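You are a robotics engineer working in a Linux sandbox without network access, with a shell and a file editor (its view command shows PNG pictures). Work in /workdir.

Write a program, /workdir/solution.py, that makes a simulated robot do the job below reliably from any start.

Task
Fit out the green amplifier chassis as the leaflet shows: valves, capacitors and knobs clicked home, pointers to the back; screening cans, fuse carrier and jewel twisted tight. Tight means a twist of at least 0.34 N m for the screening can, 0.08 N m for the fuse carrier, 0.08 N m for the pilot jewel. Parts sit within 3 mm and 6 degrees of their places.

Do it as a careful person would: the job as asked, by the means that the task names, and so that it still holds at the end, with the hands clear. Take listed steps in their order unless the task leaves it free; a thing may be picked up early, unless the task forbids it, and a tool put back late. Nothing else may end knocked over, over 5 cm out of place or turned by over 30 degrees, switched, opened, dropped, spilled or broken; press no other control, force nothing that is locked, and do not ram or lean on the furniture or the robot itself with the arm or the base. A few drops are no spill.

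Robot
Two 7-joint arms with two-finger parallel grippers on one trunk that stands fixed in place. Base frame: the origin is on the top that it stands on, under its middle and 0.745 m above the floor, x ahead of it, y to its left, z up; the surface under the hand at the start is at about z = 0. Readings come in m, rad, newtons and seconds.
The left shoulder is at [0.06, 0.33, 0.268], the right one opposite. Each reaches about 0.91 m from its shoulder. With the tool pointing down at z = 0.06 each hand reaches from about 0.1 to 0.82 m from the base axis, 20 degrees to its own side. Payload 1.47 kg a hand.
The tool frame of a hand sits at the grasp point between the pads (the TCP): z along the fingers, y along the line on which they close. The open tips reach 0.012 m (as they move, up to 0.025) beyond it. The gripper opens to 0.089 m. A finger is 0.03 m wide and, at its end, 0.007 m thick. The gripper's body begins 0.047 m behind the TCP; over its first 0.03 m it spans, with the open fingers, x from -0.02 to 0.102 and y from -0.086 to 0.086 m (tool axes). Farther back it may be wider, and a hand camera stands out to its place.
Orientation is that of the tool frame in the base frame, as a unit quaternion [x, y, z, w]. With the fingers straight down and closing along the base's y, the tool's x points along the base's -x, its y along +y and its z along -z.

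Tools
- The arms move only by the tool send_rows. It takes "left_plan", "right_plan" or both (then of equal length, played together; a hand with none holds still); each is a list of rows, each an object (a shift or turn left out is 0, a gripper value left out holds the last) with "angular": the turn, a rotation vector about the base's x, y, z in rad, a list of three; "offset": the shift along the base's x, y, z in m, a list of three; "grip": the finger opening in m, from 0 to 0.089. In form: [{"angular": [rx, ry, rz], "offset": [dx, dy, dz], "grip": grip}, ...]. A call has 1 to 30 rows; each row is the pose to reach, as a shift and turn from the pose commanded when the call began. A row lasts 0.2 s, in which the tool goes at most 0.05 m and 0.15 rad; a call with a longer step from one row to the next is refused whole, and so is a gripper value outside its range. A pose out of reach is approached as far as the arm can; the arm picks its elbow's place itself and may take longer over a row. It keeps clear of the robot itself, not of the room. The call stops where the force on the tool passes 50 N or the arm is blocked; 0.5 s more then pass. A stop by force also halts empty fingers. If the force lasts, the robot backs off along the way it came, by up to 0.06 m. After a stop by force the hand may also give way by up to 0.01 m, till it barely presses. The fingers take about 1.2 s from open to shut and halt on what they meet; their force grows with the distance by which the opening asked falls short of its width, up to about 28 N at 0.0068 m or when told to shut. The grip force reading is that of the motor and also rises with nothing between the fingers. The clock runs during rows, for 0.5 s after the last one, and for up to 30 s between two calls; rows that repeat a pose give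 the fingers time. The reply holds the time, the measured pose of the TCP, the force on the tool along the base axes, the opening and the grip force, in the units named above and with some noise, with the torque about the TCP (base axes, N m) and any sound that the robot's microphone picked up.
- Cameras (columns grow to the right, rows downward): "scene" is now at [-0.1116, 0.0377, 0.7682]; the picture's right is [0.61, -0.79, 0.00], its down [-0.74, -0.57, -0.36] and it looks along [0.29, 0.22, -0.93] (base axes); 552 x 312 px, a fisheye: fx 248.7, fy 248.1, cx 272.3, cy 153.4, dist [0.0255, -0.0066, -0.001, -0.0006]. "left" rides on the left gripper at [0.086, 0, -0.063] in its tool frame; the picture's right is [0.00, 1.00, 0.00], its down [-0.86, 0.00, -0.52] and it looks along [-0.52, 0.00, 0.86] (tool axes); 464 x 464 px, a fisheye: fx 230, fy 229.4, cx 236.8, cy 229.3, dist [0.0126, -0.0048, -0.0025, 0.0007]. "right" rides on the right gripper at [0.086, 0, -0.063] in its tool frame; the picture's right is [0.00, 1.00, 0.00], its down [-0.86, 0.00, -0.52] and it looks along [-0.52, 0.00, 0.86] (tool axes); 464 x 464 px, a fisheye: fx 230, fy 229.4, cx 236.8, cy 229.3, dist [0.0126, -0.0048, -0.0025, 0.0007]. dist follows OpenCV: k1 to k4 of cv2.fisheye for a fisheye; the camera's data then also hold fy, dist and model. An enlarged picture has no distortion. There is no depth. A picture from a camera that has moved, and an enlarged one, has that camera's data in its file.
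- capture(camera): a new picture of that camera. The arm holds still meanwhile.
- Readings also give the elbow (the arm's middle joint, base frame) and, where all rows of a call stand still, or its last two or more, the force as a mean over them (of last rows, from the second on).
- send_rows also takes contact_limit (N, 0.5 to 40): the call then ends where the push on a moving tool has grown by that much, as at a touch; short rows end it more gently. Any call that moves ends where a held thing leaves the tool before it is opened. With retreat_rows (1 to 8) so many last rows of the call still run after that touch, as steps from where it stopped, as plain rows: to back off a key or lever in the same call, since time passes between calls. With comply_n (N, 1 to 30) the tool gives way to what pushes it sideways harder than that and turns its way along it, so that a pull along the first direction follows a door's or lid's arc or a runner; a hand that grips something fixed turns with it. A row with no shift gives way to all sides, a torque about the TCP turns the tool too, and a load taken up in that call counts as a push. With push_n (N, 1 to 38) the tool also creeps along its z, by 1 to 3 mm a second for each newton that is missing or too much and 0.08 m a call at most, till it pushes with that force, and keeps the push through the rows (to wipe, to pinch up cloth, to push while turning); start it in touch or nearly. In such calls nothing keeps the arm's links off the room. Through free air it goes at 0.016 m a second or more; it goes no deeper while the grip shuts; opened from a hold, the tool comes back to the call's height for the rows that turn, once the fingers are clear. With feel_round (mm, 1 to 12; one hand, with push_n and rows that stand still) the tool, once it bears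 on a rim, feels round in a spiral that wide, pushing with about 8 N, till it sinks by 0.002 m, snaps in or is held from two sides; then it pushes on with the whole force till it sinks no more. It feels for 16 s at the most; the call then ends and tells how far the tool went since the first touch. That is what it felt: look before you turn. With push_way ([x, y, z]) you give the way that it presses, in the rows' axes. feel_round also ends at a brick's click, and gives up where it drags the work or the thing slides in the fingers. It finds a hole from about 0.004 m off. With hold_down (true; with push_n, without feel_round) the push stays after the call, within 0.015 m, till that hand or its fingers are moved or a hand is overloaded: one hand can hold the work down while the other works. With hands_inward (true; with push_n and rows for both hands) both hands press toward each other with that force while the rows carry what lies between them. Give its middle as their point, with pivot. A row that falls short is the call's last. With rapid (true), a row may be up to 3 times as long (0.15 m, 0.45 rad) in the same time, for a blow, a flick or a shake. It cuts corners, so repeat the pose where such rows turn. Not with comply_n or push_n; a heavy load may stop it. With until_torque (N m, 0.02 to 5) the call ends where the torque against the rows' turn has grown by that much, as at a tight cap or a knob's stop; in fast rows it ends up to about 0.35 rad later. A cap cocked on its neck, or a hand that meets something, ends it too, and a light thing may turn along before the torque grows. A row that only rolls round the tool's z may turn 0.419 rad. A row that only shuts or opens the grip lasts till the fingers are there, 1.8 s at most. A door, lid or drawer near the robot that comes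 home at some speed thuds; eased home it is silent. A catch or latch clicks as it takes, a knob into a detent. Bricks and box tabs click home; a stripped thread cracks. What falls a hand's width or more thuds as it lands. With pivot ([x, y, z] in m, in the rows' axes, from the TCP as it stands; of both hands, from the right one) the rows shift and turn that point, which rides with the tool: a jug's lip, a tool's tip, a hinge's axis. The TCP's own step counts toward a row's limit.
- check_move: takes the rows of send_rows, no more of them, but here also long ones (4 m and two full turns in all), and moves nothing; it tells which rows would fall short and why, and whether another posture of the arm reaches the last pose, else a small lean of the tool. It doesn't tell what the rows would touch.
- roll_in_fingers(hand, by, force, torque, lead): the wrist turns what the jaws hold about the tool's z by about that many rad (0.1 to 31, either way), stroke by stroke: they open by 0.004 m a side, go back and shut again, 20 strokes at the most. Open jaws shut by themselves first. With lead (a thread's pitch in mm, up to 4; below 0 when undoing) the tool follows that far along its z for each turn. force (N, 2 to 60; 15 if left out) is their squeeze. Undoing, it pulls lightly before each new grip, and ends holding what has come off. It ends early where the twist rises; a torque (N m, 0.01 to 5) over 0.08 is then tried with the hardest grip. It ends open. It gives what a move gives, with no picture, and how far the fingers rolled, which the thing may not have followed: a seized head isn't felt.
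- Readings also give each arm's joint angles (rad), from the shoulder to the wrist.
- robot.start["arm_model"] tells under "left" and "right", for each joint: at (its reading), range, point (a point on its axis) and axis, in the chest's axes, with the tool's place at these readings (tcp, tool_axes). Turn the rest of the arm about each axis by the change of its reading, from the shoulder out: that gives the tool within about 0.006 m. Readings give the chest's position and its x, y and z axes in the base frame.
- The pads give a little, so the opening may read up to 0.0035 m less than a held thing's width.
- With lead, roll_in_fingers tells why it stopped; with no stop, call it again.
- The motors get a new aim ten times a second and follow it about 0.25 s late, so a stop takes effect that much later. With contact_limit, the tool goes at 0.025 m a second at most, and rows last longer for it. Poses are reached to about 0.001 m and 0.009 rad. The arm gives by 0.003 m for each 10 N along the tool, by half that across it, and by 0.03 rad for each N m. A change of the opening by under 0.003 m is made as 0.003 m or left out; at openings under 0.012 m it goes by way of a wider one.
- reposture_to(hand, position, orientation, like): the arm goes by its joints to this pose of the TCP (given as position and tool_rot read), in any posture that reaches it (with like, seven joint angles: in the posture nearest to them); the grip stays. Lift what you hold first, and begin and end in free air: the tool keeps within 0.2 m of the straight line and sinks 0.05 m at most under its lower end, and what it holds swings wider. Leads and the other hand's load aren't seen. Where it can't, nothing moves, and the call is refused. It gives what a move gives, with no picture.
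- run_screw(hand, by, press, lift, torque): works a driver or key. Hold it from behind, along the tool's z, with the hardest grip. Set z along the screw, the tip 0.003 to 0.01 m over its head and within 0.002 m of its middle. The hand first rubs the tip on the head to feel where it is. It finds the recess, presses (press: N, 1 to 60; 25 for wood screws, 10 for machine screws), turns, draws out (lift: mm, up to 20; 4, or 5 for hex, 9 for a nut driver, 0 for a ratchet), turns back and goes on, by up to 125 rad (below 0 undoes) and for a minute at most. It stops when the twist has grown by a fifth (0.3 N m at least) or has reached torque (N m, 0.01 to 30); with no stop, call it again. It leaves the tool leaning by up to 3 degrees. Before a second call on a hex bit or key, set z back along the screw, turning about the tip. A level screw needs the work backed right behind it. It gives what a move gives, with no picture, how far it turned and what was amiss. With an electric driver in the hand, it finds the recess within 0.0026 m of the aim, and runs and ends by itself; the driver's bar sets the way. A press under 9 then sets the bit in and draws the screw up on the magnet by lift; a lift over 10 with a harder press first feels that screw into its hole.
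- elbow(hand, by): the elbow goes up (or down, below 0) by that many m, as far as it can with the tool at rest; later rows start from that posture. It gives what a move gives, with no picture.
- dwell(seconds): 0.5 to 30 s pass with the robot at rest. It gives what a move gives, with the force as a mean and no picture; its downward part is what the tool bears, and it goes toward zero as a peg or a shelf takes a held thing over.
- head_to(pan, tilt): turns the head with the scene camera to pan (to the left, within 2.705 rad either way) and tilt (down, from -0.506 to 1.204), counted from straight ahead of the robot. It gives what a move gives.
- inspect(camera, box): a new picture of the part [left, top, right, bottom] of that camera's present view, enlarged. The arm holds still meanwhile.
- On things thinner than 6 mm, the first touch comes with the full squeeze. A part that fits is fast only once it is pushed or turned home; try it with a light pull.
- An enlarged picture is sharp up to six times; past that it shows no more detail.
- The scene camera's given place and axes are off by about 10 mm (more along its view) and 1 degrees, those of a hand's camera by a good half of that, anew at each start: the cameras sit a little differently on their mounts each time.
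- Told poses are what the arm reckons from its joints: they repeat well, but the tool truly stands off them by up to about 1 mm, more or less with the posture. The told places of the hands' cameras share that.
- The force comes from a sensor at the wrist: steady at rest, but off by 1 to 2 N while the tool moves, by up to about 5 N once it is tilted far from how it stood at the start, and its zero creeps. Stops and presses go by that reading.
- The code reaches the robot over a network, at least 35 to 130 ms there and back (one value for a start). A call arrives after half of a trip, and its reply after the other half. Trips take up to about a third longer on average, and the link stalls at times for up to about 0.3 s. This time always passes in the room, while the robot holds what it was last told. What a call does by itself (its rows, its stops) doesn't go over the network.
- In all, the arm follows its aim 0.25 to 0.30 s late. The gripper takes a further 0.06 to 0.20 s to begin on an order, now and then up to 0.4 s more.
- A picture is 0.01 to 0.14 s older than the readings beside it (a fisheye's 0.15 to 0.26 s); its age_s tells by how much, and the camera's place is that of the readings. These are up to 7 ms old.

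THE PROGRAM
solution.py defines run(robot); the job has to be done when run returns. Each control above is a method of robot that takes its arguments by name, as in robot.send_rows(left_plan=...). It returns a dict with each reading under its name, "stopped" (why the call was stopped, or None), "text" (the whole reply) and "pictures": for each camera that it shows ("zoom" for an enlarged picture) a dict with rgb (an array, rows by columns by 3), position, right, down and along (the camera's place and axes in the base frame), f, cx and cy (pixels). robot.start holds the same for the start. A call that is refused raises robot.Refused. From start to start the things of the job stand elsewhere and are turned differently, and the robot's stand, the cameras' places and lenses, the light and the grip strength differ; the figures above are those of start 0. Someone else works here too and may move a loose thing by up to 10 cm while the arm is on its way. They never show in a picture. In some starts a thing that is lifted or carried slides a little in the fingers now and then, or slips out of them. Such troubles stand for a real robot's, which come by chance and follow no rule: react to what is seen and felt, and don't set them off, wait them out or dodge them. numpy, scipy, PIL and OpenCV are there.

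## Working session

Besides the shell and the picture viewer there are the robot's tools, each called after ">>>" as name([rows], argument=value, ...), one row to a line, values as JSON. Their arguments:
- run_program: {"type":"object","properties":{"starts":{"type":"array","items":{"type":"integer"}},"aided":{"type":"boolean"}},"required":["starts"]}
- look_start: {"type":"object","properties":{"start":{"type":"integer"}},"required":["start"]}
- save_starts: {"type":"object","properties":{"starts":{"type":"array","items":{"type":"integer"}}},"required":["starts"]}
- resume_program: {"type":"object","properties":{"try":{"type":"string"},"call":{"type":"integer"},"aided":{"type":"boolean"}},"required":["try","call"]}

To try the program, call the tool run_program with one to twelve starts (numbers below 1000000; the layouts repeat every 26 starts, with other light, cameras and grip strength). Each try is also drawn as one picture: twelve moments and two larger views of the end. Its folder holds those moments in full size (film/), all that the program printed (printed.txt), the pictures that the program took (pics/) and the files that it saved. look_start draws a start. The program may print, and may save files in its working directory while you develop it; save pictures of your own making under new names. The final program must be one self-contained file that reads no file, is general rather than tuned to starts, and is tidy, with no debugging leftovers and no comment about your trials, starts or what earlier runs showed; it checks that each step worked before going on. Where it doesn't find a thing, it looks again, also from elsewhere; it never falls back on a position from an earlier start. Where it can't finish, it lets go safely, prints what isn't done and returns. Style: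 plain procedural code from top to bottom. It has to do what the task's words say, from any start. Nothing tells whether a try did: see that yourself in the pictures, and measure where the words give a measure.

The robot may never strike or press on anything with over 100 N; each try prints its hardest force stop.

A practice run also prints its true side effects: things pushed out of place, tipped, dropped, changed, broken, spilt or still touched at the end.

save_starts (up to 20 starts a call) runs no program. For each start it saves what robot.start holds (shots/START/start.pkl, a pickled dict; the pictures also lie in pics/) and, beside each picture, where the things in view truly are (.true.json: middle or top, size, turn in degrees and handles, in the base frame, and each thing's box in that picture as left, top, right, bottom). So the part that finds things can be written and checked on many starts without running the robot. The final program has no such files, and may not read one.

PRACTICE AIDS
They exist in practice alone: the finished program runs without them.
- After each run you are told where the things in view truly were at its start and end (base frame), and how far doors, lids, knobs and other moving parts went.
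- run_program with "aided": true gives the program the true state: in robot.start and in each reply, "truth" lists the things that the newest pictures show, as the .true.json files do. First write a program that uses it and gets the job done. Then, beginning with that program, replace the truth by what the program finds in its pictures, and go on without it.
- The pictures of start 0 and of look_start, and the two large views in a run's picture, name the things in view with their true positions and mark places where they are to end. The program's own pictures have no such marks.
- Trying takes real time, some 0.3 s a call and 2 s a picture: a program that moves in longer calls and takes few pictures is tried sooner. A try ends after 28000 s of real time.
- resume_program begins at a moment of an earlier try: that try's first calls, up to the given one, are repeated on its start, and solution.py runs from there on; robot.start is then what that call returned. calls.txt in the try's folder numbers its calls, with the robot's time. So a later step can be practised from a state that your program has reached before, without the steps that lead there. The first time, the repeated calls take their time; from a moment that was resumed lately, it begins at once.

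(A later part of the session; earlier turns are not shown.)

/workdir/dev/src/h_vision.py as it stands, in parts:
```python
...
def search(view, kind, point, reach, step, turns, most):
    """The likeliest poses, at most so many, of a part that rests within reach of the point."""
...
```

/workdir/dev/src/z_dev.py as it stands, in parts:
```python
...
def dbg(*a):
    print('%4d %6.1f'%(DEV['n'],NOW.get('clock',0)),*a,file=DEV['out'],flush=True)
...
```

>>> run_program(starts=[0,4,10,21], aided=true)

```text
start 0: the program ran to its end; ended at 1726 s after 1100 calls; force stops 0; side effects: none; picture: runs/022_start0/film.png
truly, at the start (base frame, m): brown-footed valve middle [0.793, 0.419, 0.027], turned 89.0 degrees; black-footed valve middle [0.525, 0.5, 0.028], turned -37.0 degrees; black-footed valve middle [0.367, 0.5, 0.016], turned 17.0 degrees; small glass valve middle [0.66, 0.361, 0.049], turned -135.0 degrees; screening can middle [0.593, 0.18, 0.021], turned 55.0 degrees; small glass valve middle [0.61, 0.411, 0.049], turned -135.0 degrees; screening can middle [0.24, -0.022, 0.027], turned -35.0 degrees; small glass valve middle [0.561, 0.46, 0.049], turned -135.0 degrees; screening can middle [0.072, 0.001, 0.015], turned 24.0 degrees; tall can capacitor middle [0.77, 0.497, 0.029], turned -149.0 degrees; tall can capacitor middle [0.695, 0.557, 0.029], turned -77.0 degrees; pointer knob middle [0.318, -0.102, 0.009], turned -57.0 degrees; pointer knob middle [0.29, -0.001, 0.023], turned 27.0 degrees; pointer knob middle [0.215, -0.072, 0.023], turned 72.0 degrees; pointer knob middle [0.138, 0.198, 0.009], turned 18.0 degrees; fuse carrier middle [0.225, 0.099, 0.024], turned -41.0 degrees
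truly, at the end (base frame, m): brown-footed valve middle [0.54, 0.344, 0.109], turned 132.0 degrees; black-footed valve middle [0.501, 0.306, 0.109], turned 103.0 degrees; black-footed valve middle [0.462, 0.267, 0.109], turned 106.0 degrees; screening can middle [0.423, 0.228, 0.099], turned 58.0 degrees; small glass valve middle [0.391, 0.196, 0.098], turned -120.0 degrees; screening can middle [0.39, 0.195, 0.099], turned 151.0 degrees; small glass valve middle [0.358, 0.163, 0.098], turned -105.0 degrees; screening can middle [0.358, 0.163, 0.099], turned -107.0 degrees; tall can capacitor middle [0.479, 0.199, 0.098], turned -120.0 degrees; tall can capacitor middle [0.518, 0.238, 0.098], turned -88.0 degrees; pointer knob middle [0.391, 0.269, 0.076], turned -136.0 degrees; pointer knob middle [0.323, 0.201, 0.076], turned -135.0 degrees; pointer knob middle [0.357, 0.235, 0.076], turned -135.0 degrees; pointer knob middle [0.138, 0.198, 0.009], turned 18.0 degrees; fuse carrier middle [0.504, 0.385, 0.081], turned 122.0 degrees; pilot jewel middle [0.464, 0.345, 0.078], turned 17.0 degrees
solution.py:1739: RuntimeWarning: invalid value encountered in arccos
  dbg('  fit plan', in_bench(middle_of(part)).round(), 'cost %.1f' % found['cost'], 'lean %.0f' % np.degrees(np.arccos(-found['held']['axes'][2, 2])))
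Not done: knob

start 4: the program ran to its end; ended at 2466 s after 1652 calls; force stops 0; side effects: none; picture: runs/022_start4/film.png
truly, at the start (base frame, m): brown-footed valve middle [0.822, 0.273, 0.016], turned -37.0 degrees; black-footed valve middle [0.426, 0.456, 0.026], turned 168.0 degrees; black-footed valve middle [0.564, 0.567, 0.027], turned 82.0 degrees; small glass valve middle [0.66, 0.361, 0.049], turned -135.0 degrees; screening can middle [0.542, 0.105, 0.015], turned -88.0 degrees; small glass valve middle [0.61, 0.411, 0.049], turned -135.0 degrees; screening can middle [0.335, 0.122, 0.027], turned 41.0 degrees; small glass valve middle [0.561, 0.46, 0.049], turned -135.0 degrees; screening can middle [0.315, 0.278, 0.027], turned -89.0 degrees; tall can capacitor middle [0.755, 0.513, 0.029], turned -111.0 degrees; tall can capacitor middle [0.737, 0.458, 0.029], turned -148.0 degrees; pointer knob middle [0.229, -0.066, 0.023], turned -148.0 degrees; pointer knob middle [0.225, 0.058, 0.023], turned -103.0 degrees; pointer knob middle [0.32, 0.0, 0.023], turned 149.0 degrees; pointer knob middle [0.09, 0.153, 0.011], turned -90.0 degrees; fuse carrier middle [0.277, 0.343, 0.012], turned -26.0 degrees
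truly, at the end (base frame, m): brown-footed valve middle [0.54, 0.344, 0.109], turned -162.0 degrees; black-footed valve middle [0.462, 0.267, 0.109], turned 116.0 degrees; black-footed valve middle [0.5, 0.306, 0.11], turned 129.0 degrees; screening can middle [0.423, 0.227, 0.099], turned 152.0 degrees; screening can middle [0.358, 0.163, 0.099], turned 30.0 degrees; small glass valve middle [0.358, 0.163, 0.098], turned -136.0 degrees; screening can middle [0.39, 0.195, 0.099], turned 167.0 degrees; tall can capacitor middle [0.518, 0.238, 0.098], turned -109.0 degrees; tall can capacitor middle [0.479, 0.198, 0.098], turned -83.0 degrees; pointer knob middle [0.391, 0.269, 0.076], turned -136.0 degrees; pointer knob middle [0.323, 0.201, 0.076], turned -135.0 degrees; pointer knob middle [0.357, 0.235, 0.076], turned -135.0 degrees; pointer knob middle [0.089, 0.154, 0.011], turned -91.0 degrees; fuse carrier middle [0.504, 0.384, 0.081], turned 85.0 degrees; pilot jewel middle [0.279, -0.029, 0.023], turned 23.0 degrees
solution.py:1739: RuntimeWarning: invalid value encountered in arccos
  dbg('  fit plan', in_bench(middle_of(part)).round(), 'cost %.1f' % found['cost'], 'lean %.0f' % np.degrees(np.arccos(-found['held']['axes'][2, 2])))
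Not done: knob, jewel, can

start 10: the program ran to its end; ended at 2419 s after 1624 calls; force stops 0; side effects: none; picture: runs/022_start10/film.png
truly, at the start (base frame, m): brown-footed valve middle [0.844, 0.254, 0.016], turned -43.0 degrees; black-footed valve middle [0.658, 0.459, 0.06], turned -135.0 degrees; black-footed valve middle [0.504, 0.644, 0.016], turned -101.0 degrees; small glass valve middle [0.66, 0.361, 0.049], turned -135.0 degrees; screening can middle [0.563, 0.152, 0.021], turned -85.0 degrees; small glass valve middle [0.61, 0.411, 0.049], turned -135.0 degrees; screening can middle [0.423, -0.023, 0.015], turned -8.0 degrees; small glass valve middle [0.561, 0.46, 0.049], turned -135.0 degrees; screening can middle [0.106, 0.182, 0.015], turned 6.0 degrees; tall can capacitor middle [0.766, 0.454, 0.03], turned -176.0 degrees; tall can capacitor middle [0.683, 0.54, 0.047], turned -135.0 degrees; pointer knob middle [0.316, 0.088, 0.023], turned -134.0 degrees; pointer knob middle [0.224, -0.04, 0.023], turned 53.0 degrees; pointer knob middle [0.165, -0.049, 0.009], turned 165.0 degrees; pointer knob middle [0.327, 0.32, 0.023], turned 88.0 degrees; fuse carrier middle [0.126, 0.059, 0.024], turned -32.0 degrees
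truly, at the end (base frame, m): brown-footed valve middle [0.541, 0.344, 0.109], turned -6.0 degrees; black-footed valve middle [0.688, 0.428, 0.043], turned -140.0 degrees; black-footed valve middle [0.463, 0.267, 0.109], turned 104.0 degrees; small glass valve middle [0.358, 0.163, 0.098], turned -79.0 degrees; screening can middle [0.424, 0.228, 0.099], turned -54.0 degrees; screening can middle [0.299, -0.014, 0.026], turned -161.0 degrees; screening can middle [0.391, 0.195, 0.099], turned 145.0 degrees; tall can capacitor middle [0.479, 0.199, 0.098], turned -90.0 degrees; tall can capacitor middle [0.519, 0.238, 0.098], turned -136.0 degrees; pointer knob middle [0.324, 0.202, 0.076], turned -135.0 degrees; pointer knob middle [0.358, 0.236, 0.076], turned -135.0 degrees; pointer knob middle [0.166, -0.048, 0.009], turned -142.0 degrees; pointer knob middle [0.392, 0.269, 0.076], turned -135.0 degrees; fuse carrier middle [0.505, 0.385, 0.081], turned 41.0 degrees; pilot jewel middle [0.465, 0.345, 0.078], turned 64.0 degrees
solution.py:1739: RuntimeWarning: invalid value encountered in arccos
  dbg('  fit plan', in_bench(middle_of(part)).round(), 'cost %.1f' % found['cost'], 'lean %.0f' % np.degrees(np.arccos(-found['held']['axes'][2, 2])))
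Not done: knob, can, can, can, black valve

start 21: the program ran to its end; ended at 1945 s after 1282 calls; force stops 0; side effects: none; picture: runs/022_start21/film.png
truly, at the start (base frame, m): brown-footed valve middle [0.708, 0.409, 0.06], turned -135.0 degrees; black-footed valve middle [0.484, 0.467, 0.028], turned 174.0 degrees; black-footed valve middle [0.557, 0.568, 0.027], turned -81.0 degrees; small glass valve middle [0.66, 0.361, 0.049], turned -135.0 degrees; screening can middle [0.451, 0.04, 0.021], turned 3.0 degrees; small glass valve middle [0.61, 0.411, 0.049], turned -135.0 degrees; screening can middle [0.213, -0.104, 0.021], turned 120.0 degrees; small glass valve middle [0.561, 0.46, 0.049], turned -135.0 degrees; screening can middle [0.243, 0.236, 0.026], turned -114.0 degrees; tall can capacitor middle [0.814, 0.623, 0.018], turned -113.0 degrees; tall can capacitor middle [0.788, 0.462, 0.029], turned 171.0 degrees; pointer knob middle [0.292, -0.069, 0.023], turned 29.0 degrees; pointer knob middle [0.22, 0.082, 0.023], turned -7.0 degrees; pointer knob middle [0.335, -0.033, 0.023], turned 149.0 degrees; pointer knob middle [0.118, 0.101, 0.023], turned 121.0 degrees; fuse carrier middle [0.166, 0.248, 0.016], turned 146.0 degrees
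truly, at the end (base frame, m): brown-footed valve middle [0.54, 0.344, 0.109], turned -165.0 degrees; black-footed valve middle [0.501, 0.306, 0.109], turned 110.0 degrees; black-footed valve middle [0.462, 0.266, 0.109], turned 53.0 degrees; screening can middle [0.423, 0.228, 0.099], turned 27.0 degrees; small glass valve middle [0.39, 0.195, 0.098], turned 15.0 degrees; screening can middle [0.39, 0.195, 0.099], turned 40.0 degrees; small glass valve middle [0.358, 0.163, 0.098], turned -120.0 degrees; screening can middle [0.358, 0.163, 0.099], turned -95.0 degrees; tall can capacitor middle [0.518, 0.238, 0.098], turned -90.0 degrees; tall can capacitor middle [0.322, 0.017, 0.03], turned 45.0 degrees; pointer knob middle [0.392, 0.269, 0.076], turned -134.0 degrees; pointer knob middle [0.323, 0.201, 0.076], turned -136.0 degrees; pointer knob middle [0.358, 0.235, 0.076], turned -135.0 degrees; pointer knob middle [0.426, 0.303, 0.076], turned -135.0 degrees; fuse carrier middle [0.166, 0.248, 0.016], turned 146.0 degrees; pilot jewel middle [0.464, 0.345, 0.078], turned -150.0 degrees
Not done: fuse, capacitor, can, can
```

```bash
cd /workdir/runs; wc -l 022*/dbg.txt; grep -v "twist [0-9]" 022_start0/dbg.txt | cut -c1-190 | sed -n 1,140p
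```

```text
   536 022_start0/dbg.txt
   749 022_start10/dbg.txt
   669 022_start21/dbg.txt
   742 022_start4/dbg.txt
  2696 total
 101   61.1 survey 45 tiles; leaflet True
 104   95.6   examine 0 knob [ 257. -188.   10.] sc 2956 col 2.79 sh 0.90 err [1.2 0.9 1.1] tilt 100/100
 107   99.7   examine 1 knob [ 259. -188.   10.] sc 6272 col 2.87 sh 0.94 err [0.4 0.  0.2] tilt 100/100
 110  103.0   examine 0 fuse [270. -57.  24.] sc 2654 col 2.55 sh 0.99 err [-0.1 -0.  -0.5] tilt 90/90
 113  106.3   examine 1 fuse [270. -57.  24.] sc 4328 col 1.66 sh 0.99 err [-0.1 -0.1 -0.5] tilt 90/90
 116  109.7   examine 0 knob [295.  62.  23.] sc 3187 col 2.99 sh 0.99 err [-0.   0.2 -0.5] tilt 0/0
 119  113.4   examine 1 knob [295.  62.  23.] sc 5151 col 1.53 sh 0.98 err [-0.   0.2 -0.5] tilt 0/0
 122  117.4   examine 0 can [345.  39.  27.] sc 6858 col 2.21 sh 0.92 err [-0.8  0.1 -0.5] tilt 90/90
 125  121.0   examine 1 can [345.  39.  27.] sc 13173 col 2.18 sh 0.88 err [-1.   0.1 -0.5] tilt 90/90
 128  124.9   examine 0 knob [397.  59.  23.] sc 2925 col 2.48 sh 0.99 err [-0.4 -0.4 -0.5] tilt 0/0
 132  129.5   examine 1 knob [397.  59.  23.] sc 5799 col 2.55 sh 0.94 err [-0.4 -0.3 -0.5] tilt 0/0
 135  133.5   examine 0 knob [344. 152.  11.] sc 3292 col 2.98 sh 0.95 err [-0.2  0.   1.9] tilt 106/107
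 138  137.7   examine 1 knob [344. 152.   9.] sc 6211 col 2.94 sh 0.91 err [-0.3  0.   0.2] tilt 106/107
 141  141.9   examine 0 jewel [394.  -1.  29.] sc 2748 col 2.76 sh 1.00 
 145  146.8   examine 1 jewel [393.  -1.  24.] sc 3994 col 1.79 sh 0.87 
 148  150.8   examine 0 can [446. -94.  17.] sc 6131 col 1.97 sh 0.82 err [ 1.9 -0.5  2.4] tilt 93/90
 151  154.3   examine 1 can [448. -96.  15.] sc 13404 col 2.14 sh 0.90 err [-0.5 -0.1 -0.5] tilt 90/90
 155  163.0   examine 2 can [448. -96.  15.] sc 19716 col 2.15 sh 0.90 err [-0.6 -0.1 -0.5] tilt 90/90
 159  168.0   examine 0 small valve [-65. -79.  28.] sc 852 col 2.15 sh 0.79 err [-115.5 -108.6  -20.9] tilt 106/0
 163  173.6   examine 1 small valve [-65. -79.  25.] sc 2368 col 1.38 sh 0.65 err [-115.3 -108.3  -23.8] tilt 114/0
 163  173.6   not there: small valve [ -71. -102.   72.]
 167  179.2   examine 0 small valve [-21. -81.  72.] sc -834 col -0.70 sh 0.43 err [-147.7 -138.2   23.4] tilt 90/0
 170  182.4   examine 1 small valve [-25. -80.  71.] sc -2021 col -1.08 sh 0.45 err [-143.7 -136.    22.4] tilt 82/0
 170  182.4   not there: small valve [ -34. -102.   73.]
 173  185.8   examine 0 small valve [-128.  -81.   72.] sc -499 col -0.77 sh 0.56 err [-72.  -62.2  23.4] tilt 90/0
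 176  189.2   examine 1 small valve [-127.  -82.   74.] sc -1981 col -1.11 sh 0.49 err [-73.  -63.1  24.7] tilt 83/0
 176  189.2   not there: small valve [-132.  -99.   72.]
 179  193.0   examine 0 small valve [ 72. -79.  28.] sc 748 col 2.04 sh 0.78 err [-211.9 -205.9  -21.1] tilt 108/0
 183  198.7   examine 1 small valve [ 73. -79.  24.] sc 2104 col 1.25 sh 0.67 err [-212.1 -206.1  -24.7] tilt 114/0
 183  198.7   not there: small valve [  54. -100.   72.]
 187  204.5   examine 0 black valve [-115. -241.   21.] sc 9272 col 2.50 sh 0.88 err [-0.5  1.5  4.6] tilt 96/91
 190  209.0   examine 1 black valve [-114. -240.   16.] sc 17751 col 2.58 sh 0.91 err [-0.4  0.3  0. ] tilt 91/91
 193  213.0   examine 0 black valve [-227. -129.   27.] sc 9734 col 2.69 sh 0.91 err [ 0.5  0.8 -1.3] tilt 83/91
 196  217.3   examine 1 black valve [-226. -128.   28.] sc 17746 col 2.58 sh 0.90 err [0.1 0.2 0.1] tilt 91/91
 199  221.8   examine 0 small valve [-223.  -75.   49.] sc 1822 col 2.39 sh 0.98 err [-0.3  0.5 -0. ] tilt 0/0
 202  225.4   examine 1 small valve [-223.  -75.   49.] sc 3408 col 1.16 sh 0.92 err [-0.3  0.5 -0. ] tilt 0/0
 205  228.9   examine 0 small valve [-223.   -5.   49.] sc 1514 col 1.68 sh 0.97 err [ 0.2 -0.2 -0. ] tilt 0/0
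 208  232.7   examine 1 small valve [-223.   -5.   49.] sc 3225 col 1.03 sh 0.91 err [ 0.3 -0.2 -0. ] tilt 0/0
 211  236.5   examine 0 small valve [-223.   65.   49.] sc 1794 col 2.34 sh 0.97 err [-0.3  0.1 -0. ] tilt 0/0
 214  239.8   examine 1 small valve [-223.   65.   49.] sc 4302 col 2.00 sh 0.96 err [-0.2  0.2 -0. ] tilt 0/0
 217  243.2   examine 0 capacitor [-387.  -48.   29.] sc 9408 col 2.72 sh 0.96 err [0.5 0.2 0.3] tilt 90/90
 220  247.5   examine 1 capacitor [-387.  -48.   29.] sc 18200 col 2.75 sh 0.97 err [0.4 0.3 0.3] tilt 90/90
 223  252.4   examine 0 capacitor [-396.   47.   29.] sc 9197 col 2.40 sh 0.94 err [-0.6 -0.5  0.3] tilt 90/90
 226  255.5   examine 1 capacitor [-396.   47.   29.] sc 17450 col 2.29 sh 0.93 err [-0.6 -0.4  0.3] tilt 90/90
 229  258.6   examine 0 brown valve [-358.  118.   28.] sc 9754 col 2.70 sh 0.87 err [-0.6 -0.4  1.1] tilt 91/91
 233  264.8   examine 1 brown valve [-358.  118.   28.] sc 16455 col 2.35 sh 0.90 err [-0.4 -0.2  1.1] tilt 91/91
 237  272.3   examine 0 can [-48. 147.  25.] sc 6932 col 2.11 sh 0.89 err [ 1.1 -0.4  3.5] tilt 100/79
 240  276.8   examine 1 can [-48. 147.  22.] sc 11889 col 2.13 sh 0.86 err [ 0.4 -0.2  0.9] tilt 103/79
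 240  276.8 STOCK {'knob': 4, 'jewel': 1, 'fuse': 1, 'capacitor': 2, 'small valve': 3, 'can': 3, 'black valve': 2, 'brown valve': 1} unsure [] cpu 99
 240  276.8   rest plan can [-48. 147.  22.] cost 1.8 -> [-260. -270.   15.] [-0.7 -0.7  0. ]
 245  285.1   before can [-48. 146.  22.] sc 5872 col 1.85 sh 0.83 err [-0.  -0.4  0.9] tilt 103/79 shift [-0.4 -0.1  0. ]
 247  290.2   gripped 28.4 of 29.2 [-0.1, -0.1, 0.5] off [-0.26 -0.17 -0.8 ]
 253  301.0   STOP send_rows stopped in row 6 (left hand): the force on the tool changed by as much as was asked; the commanded pose now lies on the row's line, as far along as the tool got
 253  301.0   put down [ 0.46 -0.51  2.01] [-0.8, 0.0, 1.1]
 258  305.5   examine 0 can [-260. -269.   15.] sc 7667 col 2.63 sh 0.94 err [ 0.6  0.2 -0.4] tilt 90/90
 262  310.6   examine 1 can [-260. -269.   15.] sc 15315 col 2.70 sh 0.90 err [ 0.4  0.2 -0.4] tilt 90/90
 262  310.6 STEP knob (128, -62) cpu 101
 262  310.6   fit plan [295.  62.  23.] cost 0.6 lean 7
 267  318.9   before knob [295.  62.  23.] sc 2955 col 2.36 sh 0.95 err [-0.1  0.3 -0.5] tilt 0/0 shift [-0.1  0.1  0. ]
 269  323.9   gripped 12.8 of 12.8 [0.0, 0.2, -0.3] off [-0.14  0.56 -0.83]
 275  332.7   in hand knob [128. -62. 105.] sc 1482 col 1.04 sh 0.86 err [0.5 0.5 0.8] tilt 5/0 | moved [0.6 0.  0.3] rot [ 0.  -4.8  0.3] was sh 0.87 err [-0.2  0.5  0.7] tilt 0/0
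 277  336.1   press 6 at [127.9 -61.8  68.1] [0.3, 0.1, 0.7]  
 278  338.2   press 6 at [128.  -61.2  65.4] [0.4, 0.5, 5.1]  
 279  340.4   press 6 at [128.2 -61.1  65.4] [0.3, 0.5, 5.3]  
 280  342.6   press 14 at [128.  -61.1  65.3] [-0.1, -0.3, 13.3]  
 281  344.8   press 26 at [128.1 -61.3  64.4] [-4.8, 3.9, 23.2]  heard: snap
 283  347.2 STEP knob (80, -62) cpu 103
 283  347.2   fit plan [397.  59.  23.] cost 1.1 lean 7
 287  353.1   before knob [397.  59.  23.] sc 3137 col 2.77 sh 0.97 err [-0.3 -0.3 -0.5] tilt 0/0 shift [0.1 0.  0. ]
 289  357.9   gripped 12.8 of 12.8 [0.2, 0.2, -0.1] off [-0.35  0.22 -0.04]
 295  365.1   in hand knob [ 80. -64. 106.] sc 2178 col 1.62 sh 0.91 err [ 1.7 -0.3 -0.1] tilt 4/0 | moved [ 1.5 -0.1 -0.3] rot [-0.  -4.5  0.1] was sh 0.90 err [ 0.2 -0.2  0.4] tilt 0/0
 297  368.4   press 6 at [ 79.6 -61.5  66.4] [-0.9, -0.1, 4.2]  
 298  370.6   press 6 at [ 79.6 -61.6  66.4] [0.3, -0.1, 5.3]  
 299  372.8   press 14 at [ 79.6 -61.6  66.3] [-0.8, 0.3, 14.0]  
 300  375.0   press 26 at [ 79.8 -61.7  65. ] [-5.1, 1.7, 24.5]  heard: snap
 302  377.6 STEP knob (32, -62) cpu 105
 302  377.6   rest plan knob [344. 152.   9.] cost 2.7 -> [460. 130.  18.] [-0.4 -0.2  0.9]
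 308  386.6   before knob [344. 152.   9.] sc 3556 col 2.67 sh 0.95 err [-0.1 -0.2  0.3] tilt 106/107 shift [ 0.1 -0.3  0. ]
 310  390.6   gripped 29.2 of 28.8 [0.0, -0.4, 1.6] off [ 0.37 -0.15 -0.21]
 315  399.7   STOP send_rows stopped in row 5 (left hand): the force on the tool changed by as much as was asked; the commanded pose now lies on the row's line, as far along as the tool got
 315  399.7   put down [ 0.01 -0.43 -1.24] [-1.1, 0.7, 1.5]
 320  405.1   examine 0 knob [455. 131.  11.] sc 3083 col 2.99 sh 1.00 err [-0.1  0.5 -0.5] tilt 0/0
 323  411.6   examine 1 knob [455. 131.  11.] sc 6545 col 2.95 sh 0.98 err [-0.1  0.5 -0.5] tilt 0/0
 323  411.6   fit plan [455. 131.  11.] cost 0.2 lean 0
 328  419.8   before knob [455. 132.  11.] sc 3052 col 2.96 sh 0.88 err [-0.  -0.2 -0.5] tilt 0/0 shift [ 0.1 -0.7  0. ]
 330  423.1   gripped 12.8 of 12.8 [-0.1, 0.3, 0.3] off [-0.02 -0.02 -0.54]
 335  429.7   STOP send_rows stopped in row 5 (left hand): the force on the tool changed by as much as was asked; the commanded pose now lies on the row's line, as far along as the tool got
 335  429.7   put down [ 0.3   0.53 -0.34] [0.0, 0.0, 0.6]
 341  436.1   examine 0 knob [454. 131.  11.] sc 2587 col 1.67 sh 1.00 err [ 0.1 -0.3 -0.5] tilt 0/0
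 344  440.7   examine 1 knob [454. 131.  11.] sc 6061 col 2.41 sh 0.98 err [ 0.1 -0.2 -0.5] tilt 0/0
 344  440.7   fit plan [454. 131.  11.] cost 0.2 lean 0
 349  448.7   before knob [454. 132.  11.] sc 3029 col 2.97 sh 0.88 err [ 0.4 -0.6 -0.5] tilt 0/0 shift [ 0.4 -0.5  0. ]
 351  452.1   gripped 13.2 of 12.8 [0.1, -0.2, 0.6] off [-0.13  0.52  0.26]
 356  458.6   STOP send_rows stopped in row 6 (left hand): the force on the tool changed by as much as was asked; the commanded pose now lies on the row's line, as far along as the tool got
 356  458.6   put down [ 0.16 -0.91  0.46] [0.0, 0.5, 0.7]
 362  465.2   examine 0 knob [455. 132.  11.] sc 3060 col 2.75 sh 0.99 err [-0.5 -0.1 -0.5] tilt 0/0
 365  469.3   examine 1 knob [455. 132.  11.] sc 6571 col 2.86 sh 0.98 err [-0.4 -0.1 -0.5] tilt 0/0
 365  469.3   fit plan [455. 132.  11.] cost 0.2 lean 0
 370  476.6   before knob [455. 132.  11.] sc 3031 col 2.97 sh 0.88 err [-0.3 -0.3 -0.5] tilt 0/0 shift [ 0.1 -0.2  0. ]
 372  479.9   gripped 13.2 of 12.8 [-0.2, 0.1, 0.4] off [ 0.71  0.02 -0.15]
 379  489.7   in hand knob [ 32. -62. 105.] sc 1466 col 1.03 sh 0.81 err [-0.3  0.1  1.3] tilt 4/0 | moved [-0.5 -0.1  0.9] rot [-0.  -4.5 -0. ] was sh 0.84 err [0.2 0.3 0.5] tilt 0/0
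 381  493.1   press 6 at [ 31.8 -61.8  66.1] [-2.5, 0.9, 7.0]  
 382  495.3   press 6 at [ 31.7 -61.8  66.1] [-0.7, 0.0, 6.0]  
 383  497.5   press 14 at [ 31.9 -61.7  65.9] [-0.8, 1.3, 13.5]  
 384  499.7   press 26 at [ 31.9 -62.1  64.9] [-6.7, 2.2, 26.1]  heard: snap
 386  502.1 STEP knob (-16, -62) cpu 114
 386  502.1   rest plan knob [ 259. -188.   10.] cost 2.8 -> [460. 130.  11.] [-0.7  0.7  0. ]
 390  507.8 REFUSED reposture_to it found no way there; nothing moved
 391  507.8 REFUSED reposture_to it found no way there; nothing moved
 392  507.8 REFUSED reposture_to it found no way there; nothing moved
 392  507.8   rest plan knob [ 259. -188.   10.] cost 2.6 -> [240.  70.  23.] [-0.7  0.7  0. ]
 393  507.8 REFUSED reposture_to it found no way there; nothing moved
 394  507.8 REFUSED reposture_to it found no way there; nothing moved
 395  507.8 REFUSED reposture_to it found no way there; nothing moved
 395  507.8   rest plan knob [ 259. -188.   10.] cost 2.6 -> [460. 110.  11.] [-0.4  0.9  0. ]
 396  507.8 REFUSED reposture_to it found no way there; nothing moved
 397  507.8 REFUSED reposture_to it found no way there; nothing moved
 398  507.8 REFUSED reposture_to it found no way there; nothing moved
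 398  507.8   rest plan knob [ 259. -188.   10.] cost 2.6 -> [260.  90.  23.] [-0.7  0.7  0. ]
 399  507.8 REFUSED reposture_to it found no way there; nothing moved
 400  507.8 REFUSED reposture_to it found no way there; nothing moved
 401  507.8 REFUSED reposture_to it found no way there; nothing moved
 401  507.8   rest plan knob [ 259. -188.   10.] cost 2.6 -> [460. 110.  11.] [-0.4  0.9  0. ]
 402  507.8 REFUSED reposture_to it found no way there; nothing moved
 403  507.8 REFUSED reposture_to it found no way there; nothing moved
 404  507.8 REFUSED reposture_to it found no way there; nothing moved
 404  507.8   rest plan knob [ 259. -188.   10.] cost 2.6 -> [240.  70.  23.] [-0.7  0.7  0. ]
 405  507.8 REFUSED reposture_to it found no way there; nothing moved
 406  507.8 REFUSED reposture_to it found no way there; nothing moved
 407  507.8 REFUSED reposture_to it found no way there; nothing moved
 407  507.8   rest plan knob [ 259. -188.   10.] cost 2.6 -> [240.  70.  23.] [-0.7  0.7  0. ]
 408  507.8 REFUSED reposture_to it found no way there; nothing moved
 409  507.8 REFUSED reposture_to it found no way there; nothing moved
 410  507.8 REFUSED reposture_to it found no way there; nothing moved
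 410  507.8   rest plan knob [ 259. -188.   10.] cost 2.7 -> [460. 130.  11.] [-0.4  0.9  0. ]
 411  507.8 REFUSED reposture_to it found no way there; nothing moved
 412  507.8 REFUSED reposture_to it found no way there; nothing moved
 413  507.8 REFUSED reposture_to it found no way there; nothing moved
 413  507.8   rest plan knob [ 259. -188.   10.] cost 2.6 -> [240.  70.  23.] [-0.7  0.7  0. ]
 414  507.8 REFUSED reposture_to it found no way there; nothing moved
```

```bash
cd /workdir/dev; cat > rep.py <<'E'
import sys,re
f='/workdir/runs/%s/dbg.txt'%sys.argv[1]; a=int(sys.argv[2]) if len(sys.argv)>2 else 0; b=int(sys.argv[3]) if len(sys.argv)>3 else 1e9; full=len(sys.argv)>4
out=[]; last=None
def nums(s): return [float(x) for x in re.findall(r'-?\d+\.?\d*(?:e-?\d+)?',s)]
for l in open(f):
    try: n=int(l[:4])
    except: out.append(l.rstrip()); continue
    if not a<=n<=b: continue
    t=re.sub(r'\s+',' ',l[11:].strip()).replace('[ ','[').replace('. ',' ').replace('.]',']')
    k=t.split()[0]
    if not full:
        if k in('examine','before'):
            e=re.search(r'err \[(.*?)\]',t); sh=float(re.search(r'sh (\S+)',t)[1])
            if t.startswith('examine 0') and sh>0.7: continue
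            if sh>0.7 and (not e or max(map(abs,nums(e[1])))<1.6) and not t.startswith('examine 3'): continue
        if k=='STOP' and 'changed by as much' in t: continue
        if k=='gripped' and 'twist' not in t:
            v=nums(t)
            if abs(v[0]-v[1])<1.5 and max(map(abs,v[2:5]))<3: continue
        if k=='gripped' and 'twist' in t: t=t[:40]
        if k=='put' and max(map(abs,nums(t)))<3: continue
    if k=='press':
        v=nums(t); s='%d:%.1f%s'%(v[0],v[3],'*' if 'snap' in t else '')+(' '+t[t.rindex(']')+1:] if t[t.rindex(']')+1:].replace('heard: snap','').strip() else '')
        if v[0]>20 and len(v)>6: s+='(%.0f %.0f F%.0f %.0f)'%(v[1],v[2],v[4],v[5])
        if last=='press': out[-1]+=' '+s; continue
        t='press (%.1f %.1f) '%(v[1],v[2])+s
    if k=='twist':
        v=nums(t); s='%.2f:%.2f'%(v[0],v[1])
        if not full and last=='twist':
            out[-1]=' '.join(out[-1].split()[:2]+out[-1].split()[2:][-7:])+' '+s; continue
        if not full: t='twist '+s
    if k=='REFUSED' and last==k: out[-1]+='+'; continue
    if k=='roll': t=re.sub(r'\].*?fingers','] ',t)[:110]
    if k=='STEP': t=t[:t.index('cpu')]
    out.append('%d %s'%(n,t[:170])); last=k
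print('\n'.join(out))
E
python3 rep.py 022_start0 425
```

```text
425 REFUSED reposture_to it found no way there; nothing moved
425 FAILED knob
425 STEP jewel (-73, -62) 
425 fit plan [393 -1 24] cost 0.6 lean 0
431 touched on the way in [0.12 -0.72 12.63] [-0.4, 0.3, 0.1]
438 fit plan [394 -1 24] cost 0.5 lean 0
449 in hand jewel [-70 -61 109] sc 1520 col 0.50 sh 0.86 | moved [2.5 -0.1 -2.6] rot [-0.2 -5.3 0 ] was sh 0.84
451 press (-72.6 -62.1) 6:69.3 6:69.3
457 gripped for the twist 22.8 of 22.8 [-0.6
458 roll [-72.9 -61.7 98.4]  rolled: 7.994 | strokes: 4
459 roll [-73 -61.6 97.6]  rolled: 7.994 | strokes: 4
460 STOP roll_in_fingers the twist at the wrist rose to the torque asked for
460 roll [-72.7 -62 97.3]  rolled: 2.67 | strokes: 4 | stopped: the twist at the wrist rose to the torque asked fo
461 STEP fuse (-129, -62) 
461 fit plan [270 -57 24] cost 1.4 lean 60
474 in hand fuse [-128 -60 110] sc 1528 col 0.42 sh 0.97 err [-1.7 -0.8 1.8] tilt 1/0 | moved [-0.9 -0.2 1.5] rot [-0.1 -1.3 0.2] was sh 0.96 err [-0.8 -0.7 0.3] tilt 0/0
476 press (-128.7 -61.4) 6:68.5 6:68.5
483 gripped for the twist 22.8 of 23.4 [-1.2
484 roll [-129.3 -61.5 111.1]  rolled: 7.994 | strokes: 4
485 STOP roll_in_fingers the twist at the wrist rose to the torque asked for
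485 roll [-128.8 -62.6 109.9]  rolled: 4.346 | strokes: 4 | stopped: the twist at the wrist rose to the torque ask
486 STEP capacitor (-36, 52) 
486 rest plan capacitor [-387 -48 29] cost 1.6 -> [240 70 29] [-0.9 0.4 0 ]
506 fit plan [239 71 29] cost 0.3 lean 45
515 REFUSED reposture_to it found no way there; nothing moved++
528 fit plan [239 71 29] cost 0.3 lean 45
538 REFUSED reposture_to it found no way there; nothing moved++
551 fit plan [239 72 29] cost 0.3 lean 45
564 in hand capacitor [-36 52 128] sc 2771 col 0.21 sh 0.94 err [-0.1 0.1 0.7] tilt 3/0 | moved [0.1 -0.1 0.3] rot [-0.4 3.1 0.4] was sh 0.92 err [-0.3 0.2 0.5] tilt 0/0
566 press (-36.4 51.8) 6:71.9 6:64.2 6:64.3 14:64.0 26:63.0*(-37 51 F-6 2)
572 STEP capacitor (19, 52) 
572 rest plan capacitor [-396 47 29] cost 2.0 -> [-180 -210 35] [-0 0 1]
594 fit plan [-180 -211 35] cost -0.9 lean 0
606 in hand capacitor [19 52 128] sc 3984 col 0.45 sh 0.94 err [0.1 -0.1 -0.3] tilt 0/0 | moved [0.9 -0 -0 ] rot [-0.1 0 -0 ] was sh 0.91 err [-0.8 -0.1 -0.2] tilt 0/0
608 press (19.5 51.8) 6:64.7 6:64.4 14:64.3 26:63.2*(19 52 F-8 3)
613 STEP small valve (39, -8) 
613 fit plan [-223 65 49] cost -0.9 lean nan
626 in hand small valve [39 -9 127] sc 1379 col 0.18 sh 0.91 err [-0.3 -0.4 0.8] tilt 1/0 | moved [-1.6 -0.2 0.5] rot [-0.3 1 0 ] was sh 0.87 err [1.2 -0.2 0.3] tilt 0/0
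628 press (39.3 -7.3) 6:76.5 6:76.3 14:74.5 26:70.1*(39 -7 F-8 2)
633 STEP small valve (85, -8) 
633 fit plan [-223 -5 49] cost -0.7 lean 0
646 in hand small valve [85 -8 129] sc 1547 col 0.49 sh 0.88 err [-0.2 -0.1 0.4] tilt 0/0 | moved [-0.4 0.1 -0.4] rot [0.1 0.3 0 ] was sh 0.88 err [0.2 -0.1 0.8] tilt 0/0
648 press (84.9 -7.9) 6:75.8 6:75.8 14:73.4 26:69.4*(85 -8 F-7 4)
653 STEP small valve (131, -8) 
653 fit plan [-223 -75 49] cost -0.4 lean 0
666 in hand small valve [131 -8 128] sc 1686 col 0.33 sh 0.93 err [-2.1 -0 1.3] tilt 3/0 | moved [-0.1 -0.2 0.6] rot [-0.3 3.1 0 ] was sh 0.91 err [-2 0.2 0.7] tilt 0/0
668 press (132.0 -9.8) 6:76.1 6:75.9 14:73.7 26:69.7*(132 -10 F-7 3)
673 STEP can (39, -8) 
673 fit plan [-260 -269 15] cost 0.9 lean 52
685 in hand can [39 -9 180] sc 2383 col 0.23 sh 0.98 err [0.6 0.6 -0.9] tilt 1/0 | moved [0.6 -0.1 -1.4] rot [-0.1 -0.5 -0.2] was sh 0.97 err [-0.1 0.6 0.5] tilt 0/0
687 press (39.6 -8.1) 6:108.0 6:86.2 6:66.4 6:66.4
696 gripped for the twist 28.8 of 29.6 [0.2,
697 twist 1.57:0.21 1.59:0.18 1.62:0.22 1.64:0.24 1.67:0.24 1.69:0.32 1.72:0.45 1.74:0.51
720 STEP can (85, -8) 
720 fit plan [345 39 27] cost 1.0 lean 45
726 before can [343 32 26] sc 5225 col 1.97 sh 0.67 err [1.9 -1.2 0.5] tilt 90/90 shift [-3.1 6.7 -0 ]
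732 fit plan [343 30 27] cost 1.0 lean 45
744 in hand can [85 -9 180] sc 1344 col -0.18 sh 0.94 err [0.7 -0.1 0 ] tilt 1/1 | moved [-1 -0.2 0.1] rot [0.3 0.6 -0.3] was sh 0.88 err [1.7 0.1 -0 ] tilt 0/1
746 press (85.0 -8.2) 6:124.4 6:117.6 6:111.3 6:104.5 6:98.1 6:91.8 6:85.1 6:78.5 6:124.2 6:117.9 6:111.2 6:105.0 6:98.4 6:92.4 6:86.1 6:79.1 6:123.5 6:117.2 6:110.7 6:104.0 6:97.6 6:90.9 6:84.6 6:77.7 6:123.6 6:117.0 6:110.8 6:104.1 6:97.4 6:91.4 6:84.4 6:77.3 6:124.0 6:117.9 6:110.4 6:104.4 6:98.2 6:91.9 6:85.1 6:79.0 6:125.0 6:118.3 6:112.0 6:105.3 6:98.7 6:92.1 6:86.0 6:79.6 6:124.4 6:118.5 6:112.6 6:105.8 6:99.3 6:93.2 6:86.8 6:80.2
828 fit plan [344 30 27] cost 0.8 lean 45
840 in hand can [85 -8 180] sc 2142 col 0.20 sh 0.95 err [0.9 -0 -0.6] tilt 0/1 | moved [0.7 -0.1 -0.4] rot [-0.3 -0.2 -0.3] was sh 0.92 err [0.3 0.1 -0.2] tilt 0/1
842 press (84.7 -8.3) 6:109.6 6:90.5 6:72.0 6:66.8 6:66.8
851 gripped for the twist 28.4 of 29.6 [2.1,
852 twist 1.54:0.17 1.57:0.19 1.59:0.19 1.62:0.21 1.64:0.34 1.67:0.39 1.69:0.44 1.72:0.47
874 STEP can (131, -8) 
874 rest plan can [448 -96 15] cost 3.5 -> [340 70 27] [-0.7 0.7 0 ]
897 fit plan [340 71 27] cost 0.8 lean 45
902 before can [339 72 27] sc 5068 col 1.87 sh 0.70 err [1 1.6 0.6] tilt 90/90 shift [1.2 0.9 -0 ]
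907 REFUSED reposture_to it found no way there; nothing moved++
917 examine 0 can [339 71 27] sc 4958 col 1.81 sh 0.69 err [0.1 1.3 0.6] tilt 90/90
920 fit plan [340 71 27] cost 0.8 lean 45
925 before can [339 72 27] sc 5015 col 1.88 sh 0.68 err [0.8 1.7 0.6] tilt 90/90 shift [1.2 1 -0 ]
933 in hand can [131 -8 178] sc 833 col -0.30 sh 0.89 err [0.6 -0.2 -0.2] tilt 0/1 | moved [0.4 -0.1 0.9] rot [-0.2 -0.1 0.1] was sh 0.71 err [0.2 -0.1 -1.1] tilt 0/1
935 press (130.5 -7.4) 6:109.2 6:87.9 6:69.7 6:67.7 6:67.9
944 gripped for the twist 29.2 of 29.6 [0.3,
945 twist 1.64:0.31 1.66:0.33 1.69:0.33 1.71:0.36 1.74:0.33 1.76:0.33 1.79:0.34 1.81:0.43
976 gripped for the twist 28.4 of 29.6 [1.6,
977 twist 1.63:0.38 1.65:0.43 1.68:0.42 1.70:0.38 1.73:0.35 1.75:0.31 1.78:0.32 1.80:0.29
1012 gripped for the twist 28.4 of 29.6 [0.1,
1013 twist 1.42:0.21 1.45:0.18 1.47:0.15 1.50:0.15 1.52:0.12 1.55:0.06 1.63:0.38 1.65:0.46
1039 STEP black valve (-16, -8) 
1039 fit plan [-114 -240 16] cost 0.2 lean 52
1044 before black valve [-115 -242 16] sc 6702 col 2.41 sh 0.98 err [-0.8 2.4 0 ] tilt 91/91 shift [-0.4 2.1 0 ]
1052 in hand black valve [-16 -6 138] sc 3116 col 1.35 sh 0.95 err [1.2 -0.4 0.1] tilt 1/1 | moved [0.2 -0.2 1.8] rot [-0.4 0.4 -0.5] was sh 0.91 err [1.1 -0.2 -1.8] tilt 0/1
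1054 press (-16.3 -7.9) 6:74.3 6:74.1 14:70.7 26:65.6*(-16 -7 F-7 1)
1059 STEP black valve (-71, -8) 
1059 fit plan [-226 -128 28] cost 1.2 lean 52
1064 before black valve [-228 -128 28] sc 6202 col 2.21 sh 0.98 err [0.6 1.7 0.1] tilt 91/91 shift [1.5 1.4 -0 ]
1072 in hand black valve [-71 -6 140] sc 2879 col 1.28 sh 0.96 err [2.3 -0.5 -0.3] tilt 2/1 | moved [1.8 -0.1 0.4] rot [-0.2 1.6 -0.3] was sh 0.94 err [0.5 -0.3 -0.7] tilt 0/1
1074 press (-71.8 -8.0) 6:74.0 6:74.0 14:70.0 26:65.0*(-71 -8 F-7 1)
1079 STEP brown valve (-126, -8) 
1079 fit plan [-358 118 28] cost 0.4 lean 52
1092 in hand brown valve [-125 -4 138] sc 2881 col 0.15 sh 0.90 err [-1.8 0.1 2.5] tilt 2/1 | moved [-1.8 -0.1 4 ] rot [0.3 -2.1 -0.4] was sh 0.79 err [0 0.2 -1.4] tilt 0/1
1094 press (-126.3 -9.1) 6:73.1 6:73.0 14:69.9 26:64.6*(-126 -8 F-6 -1)
```

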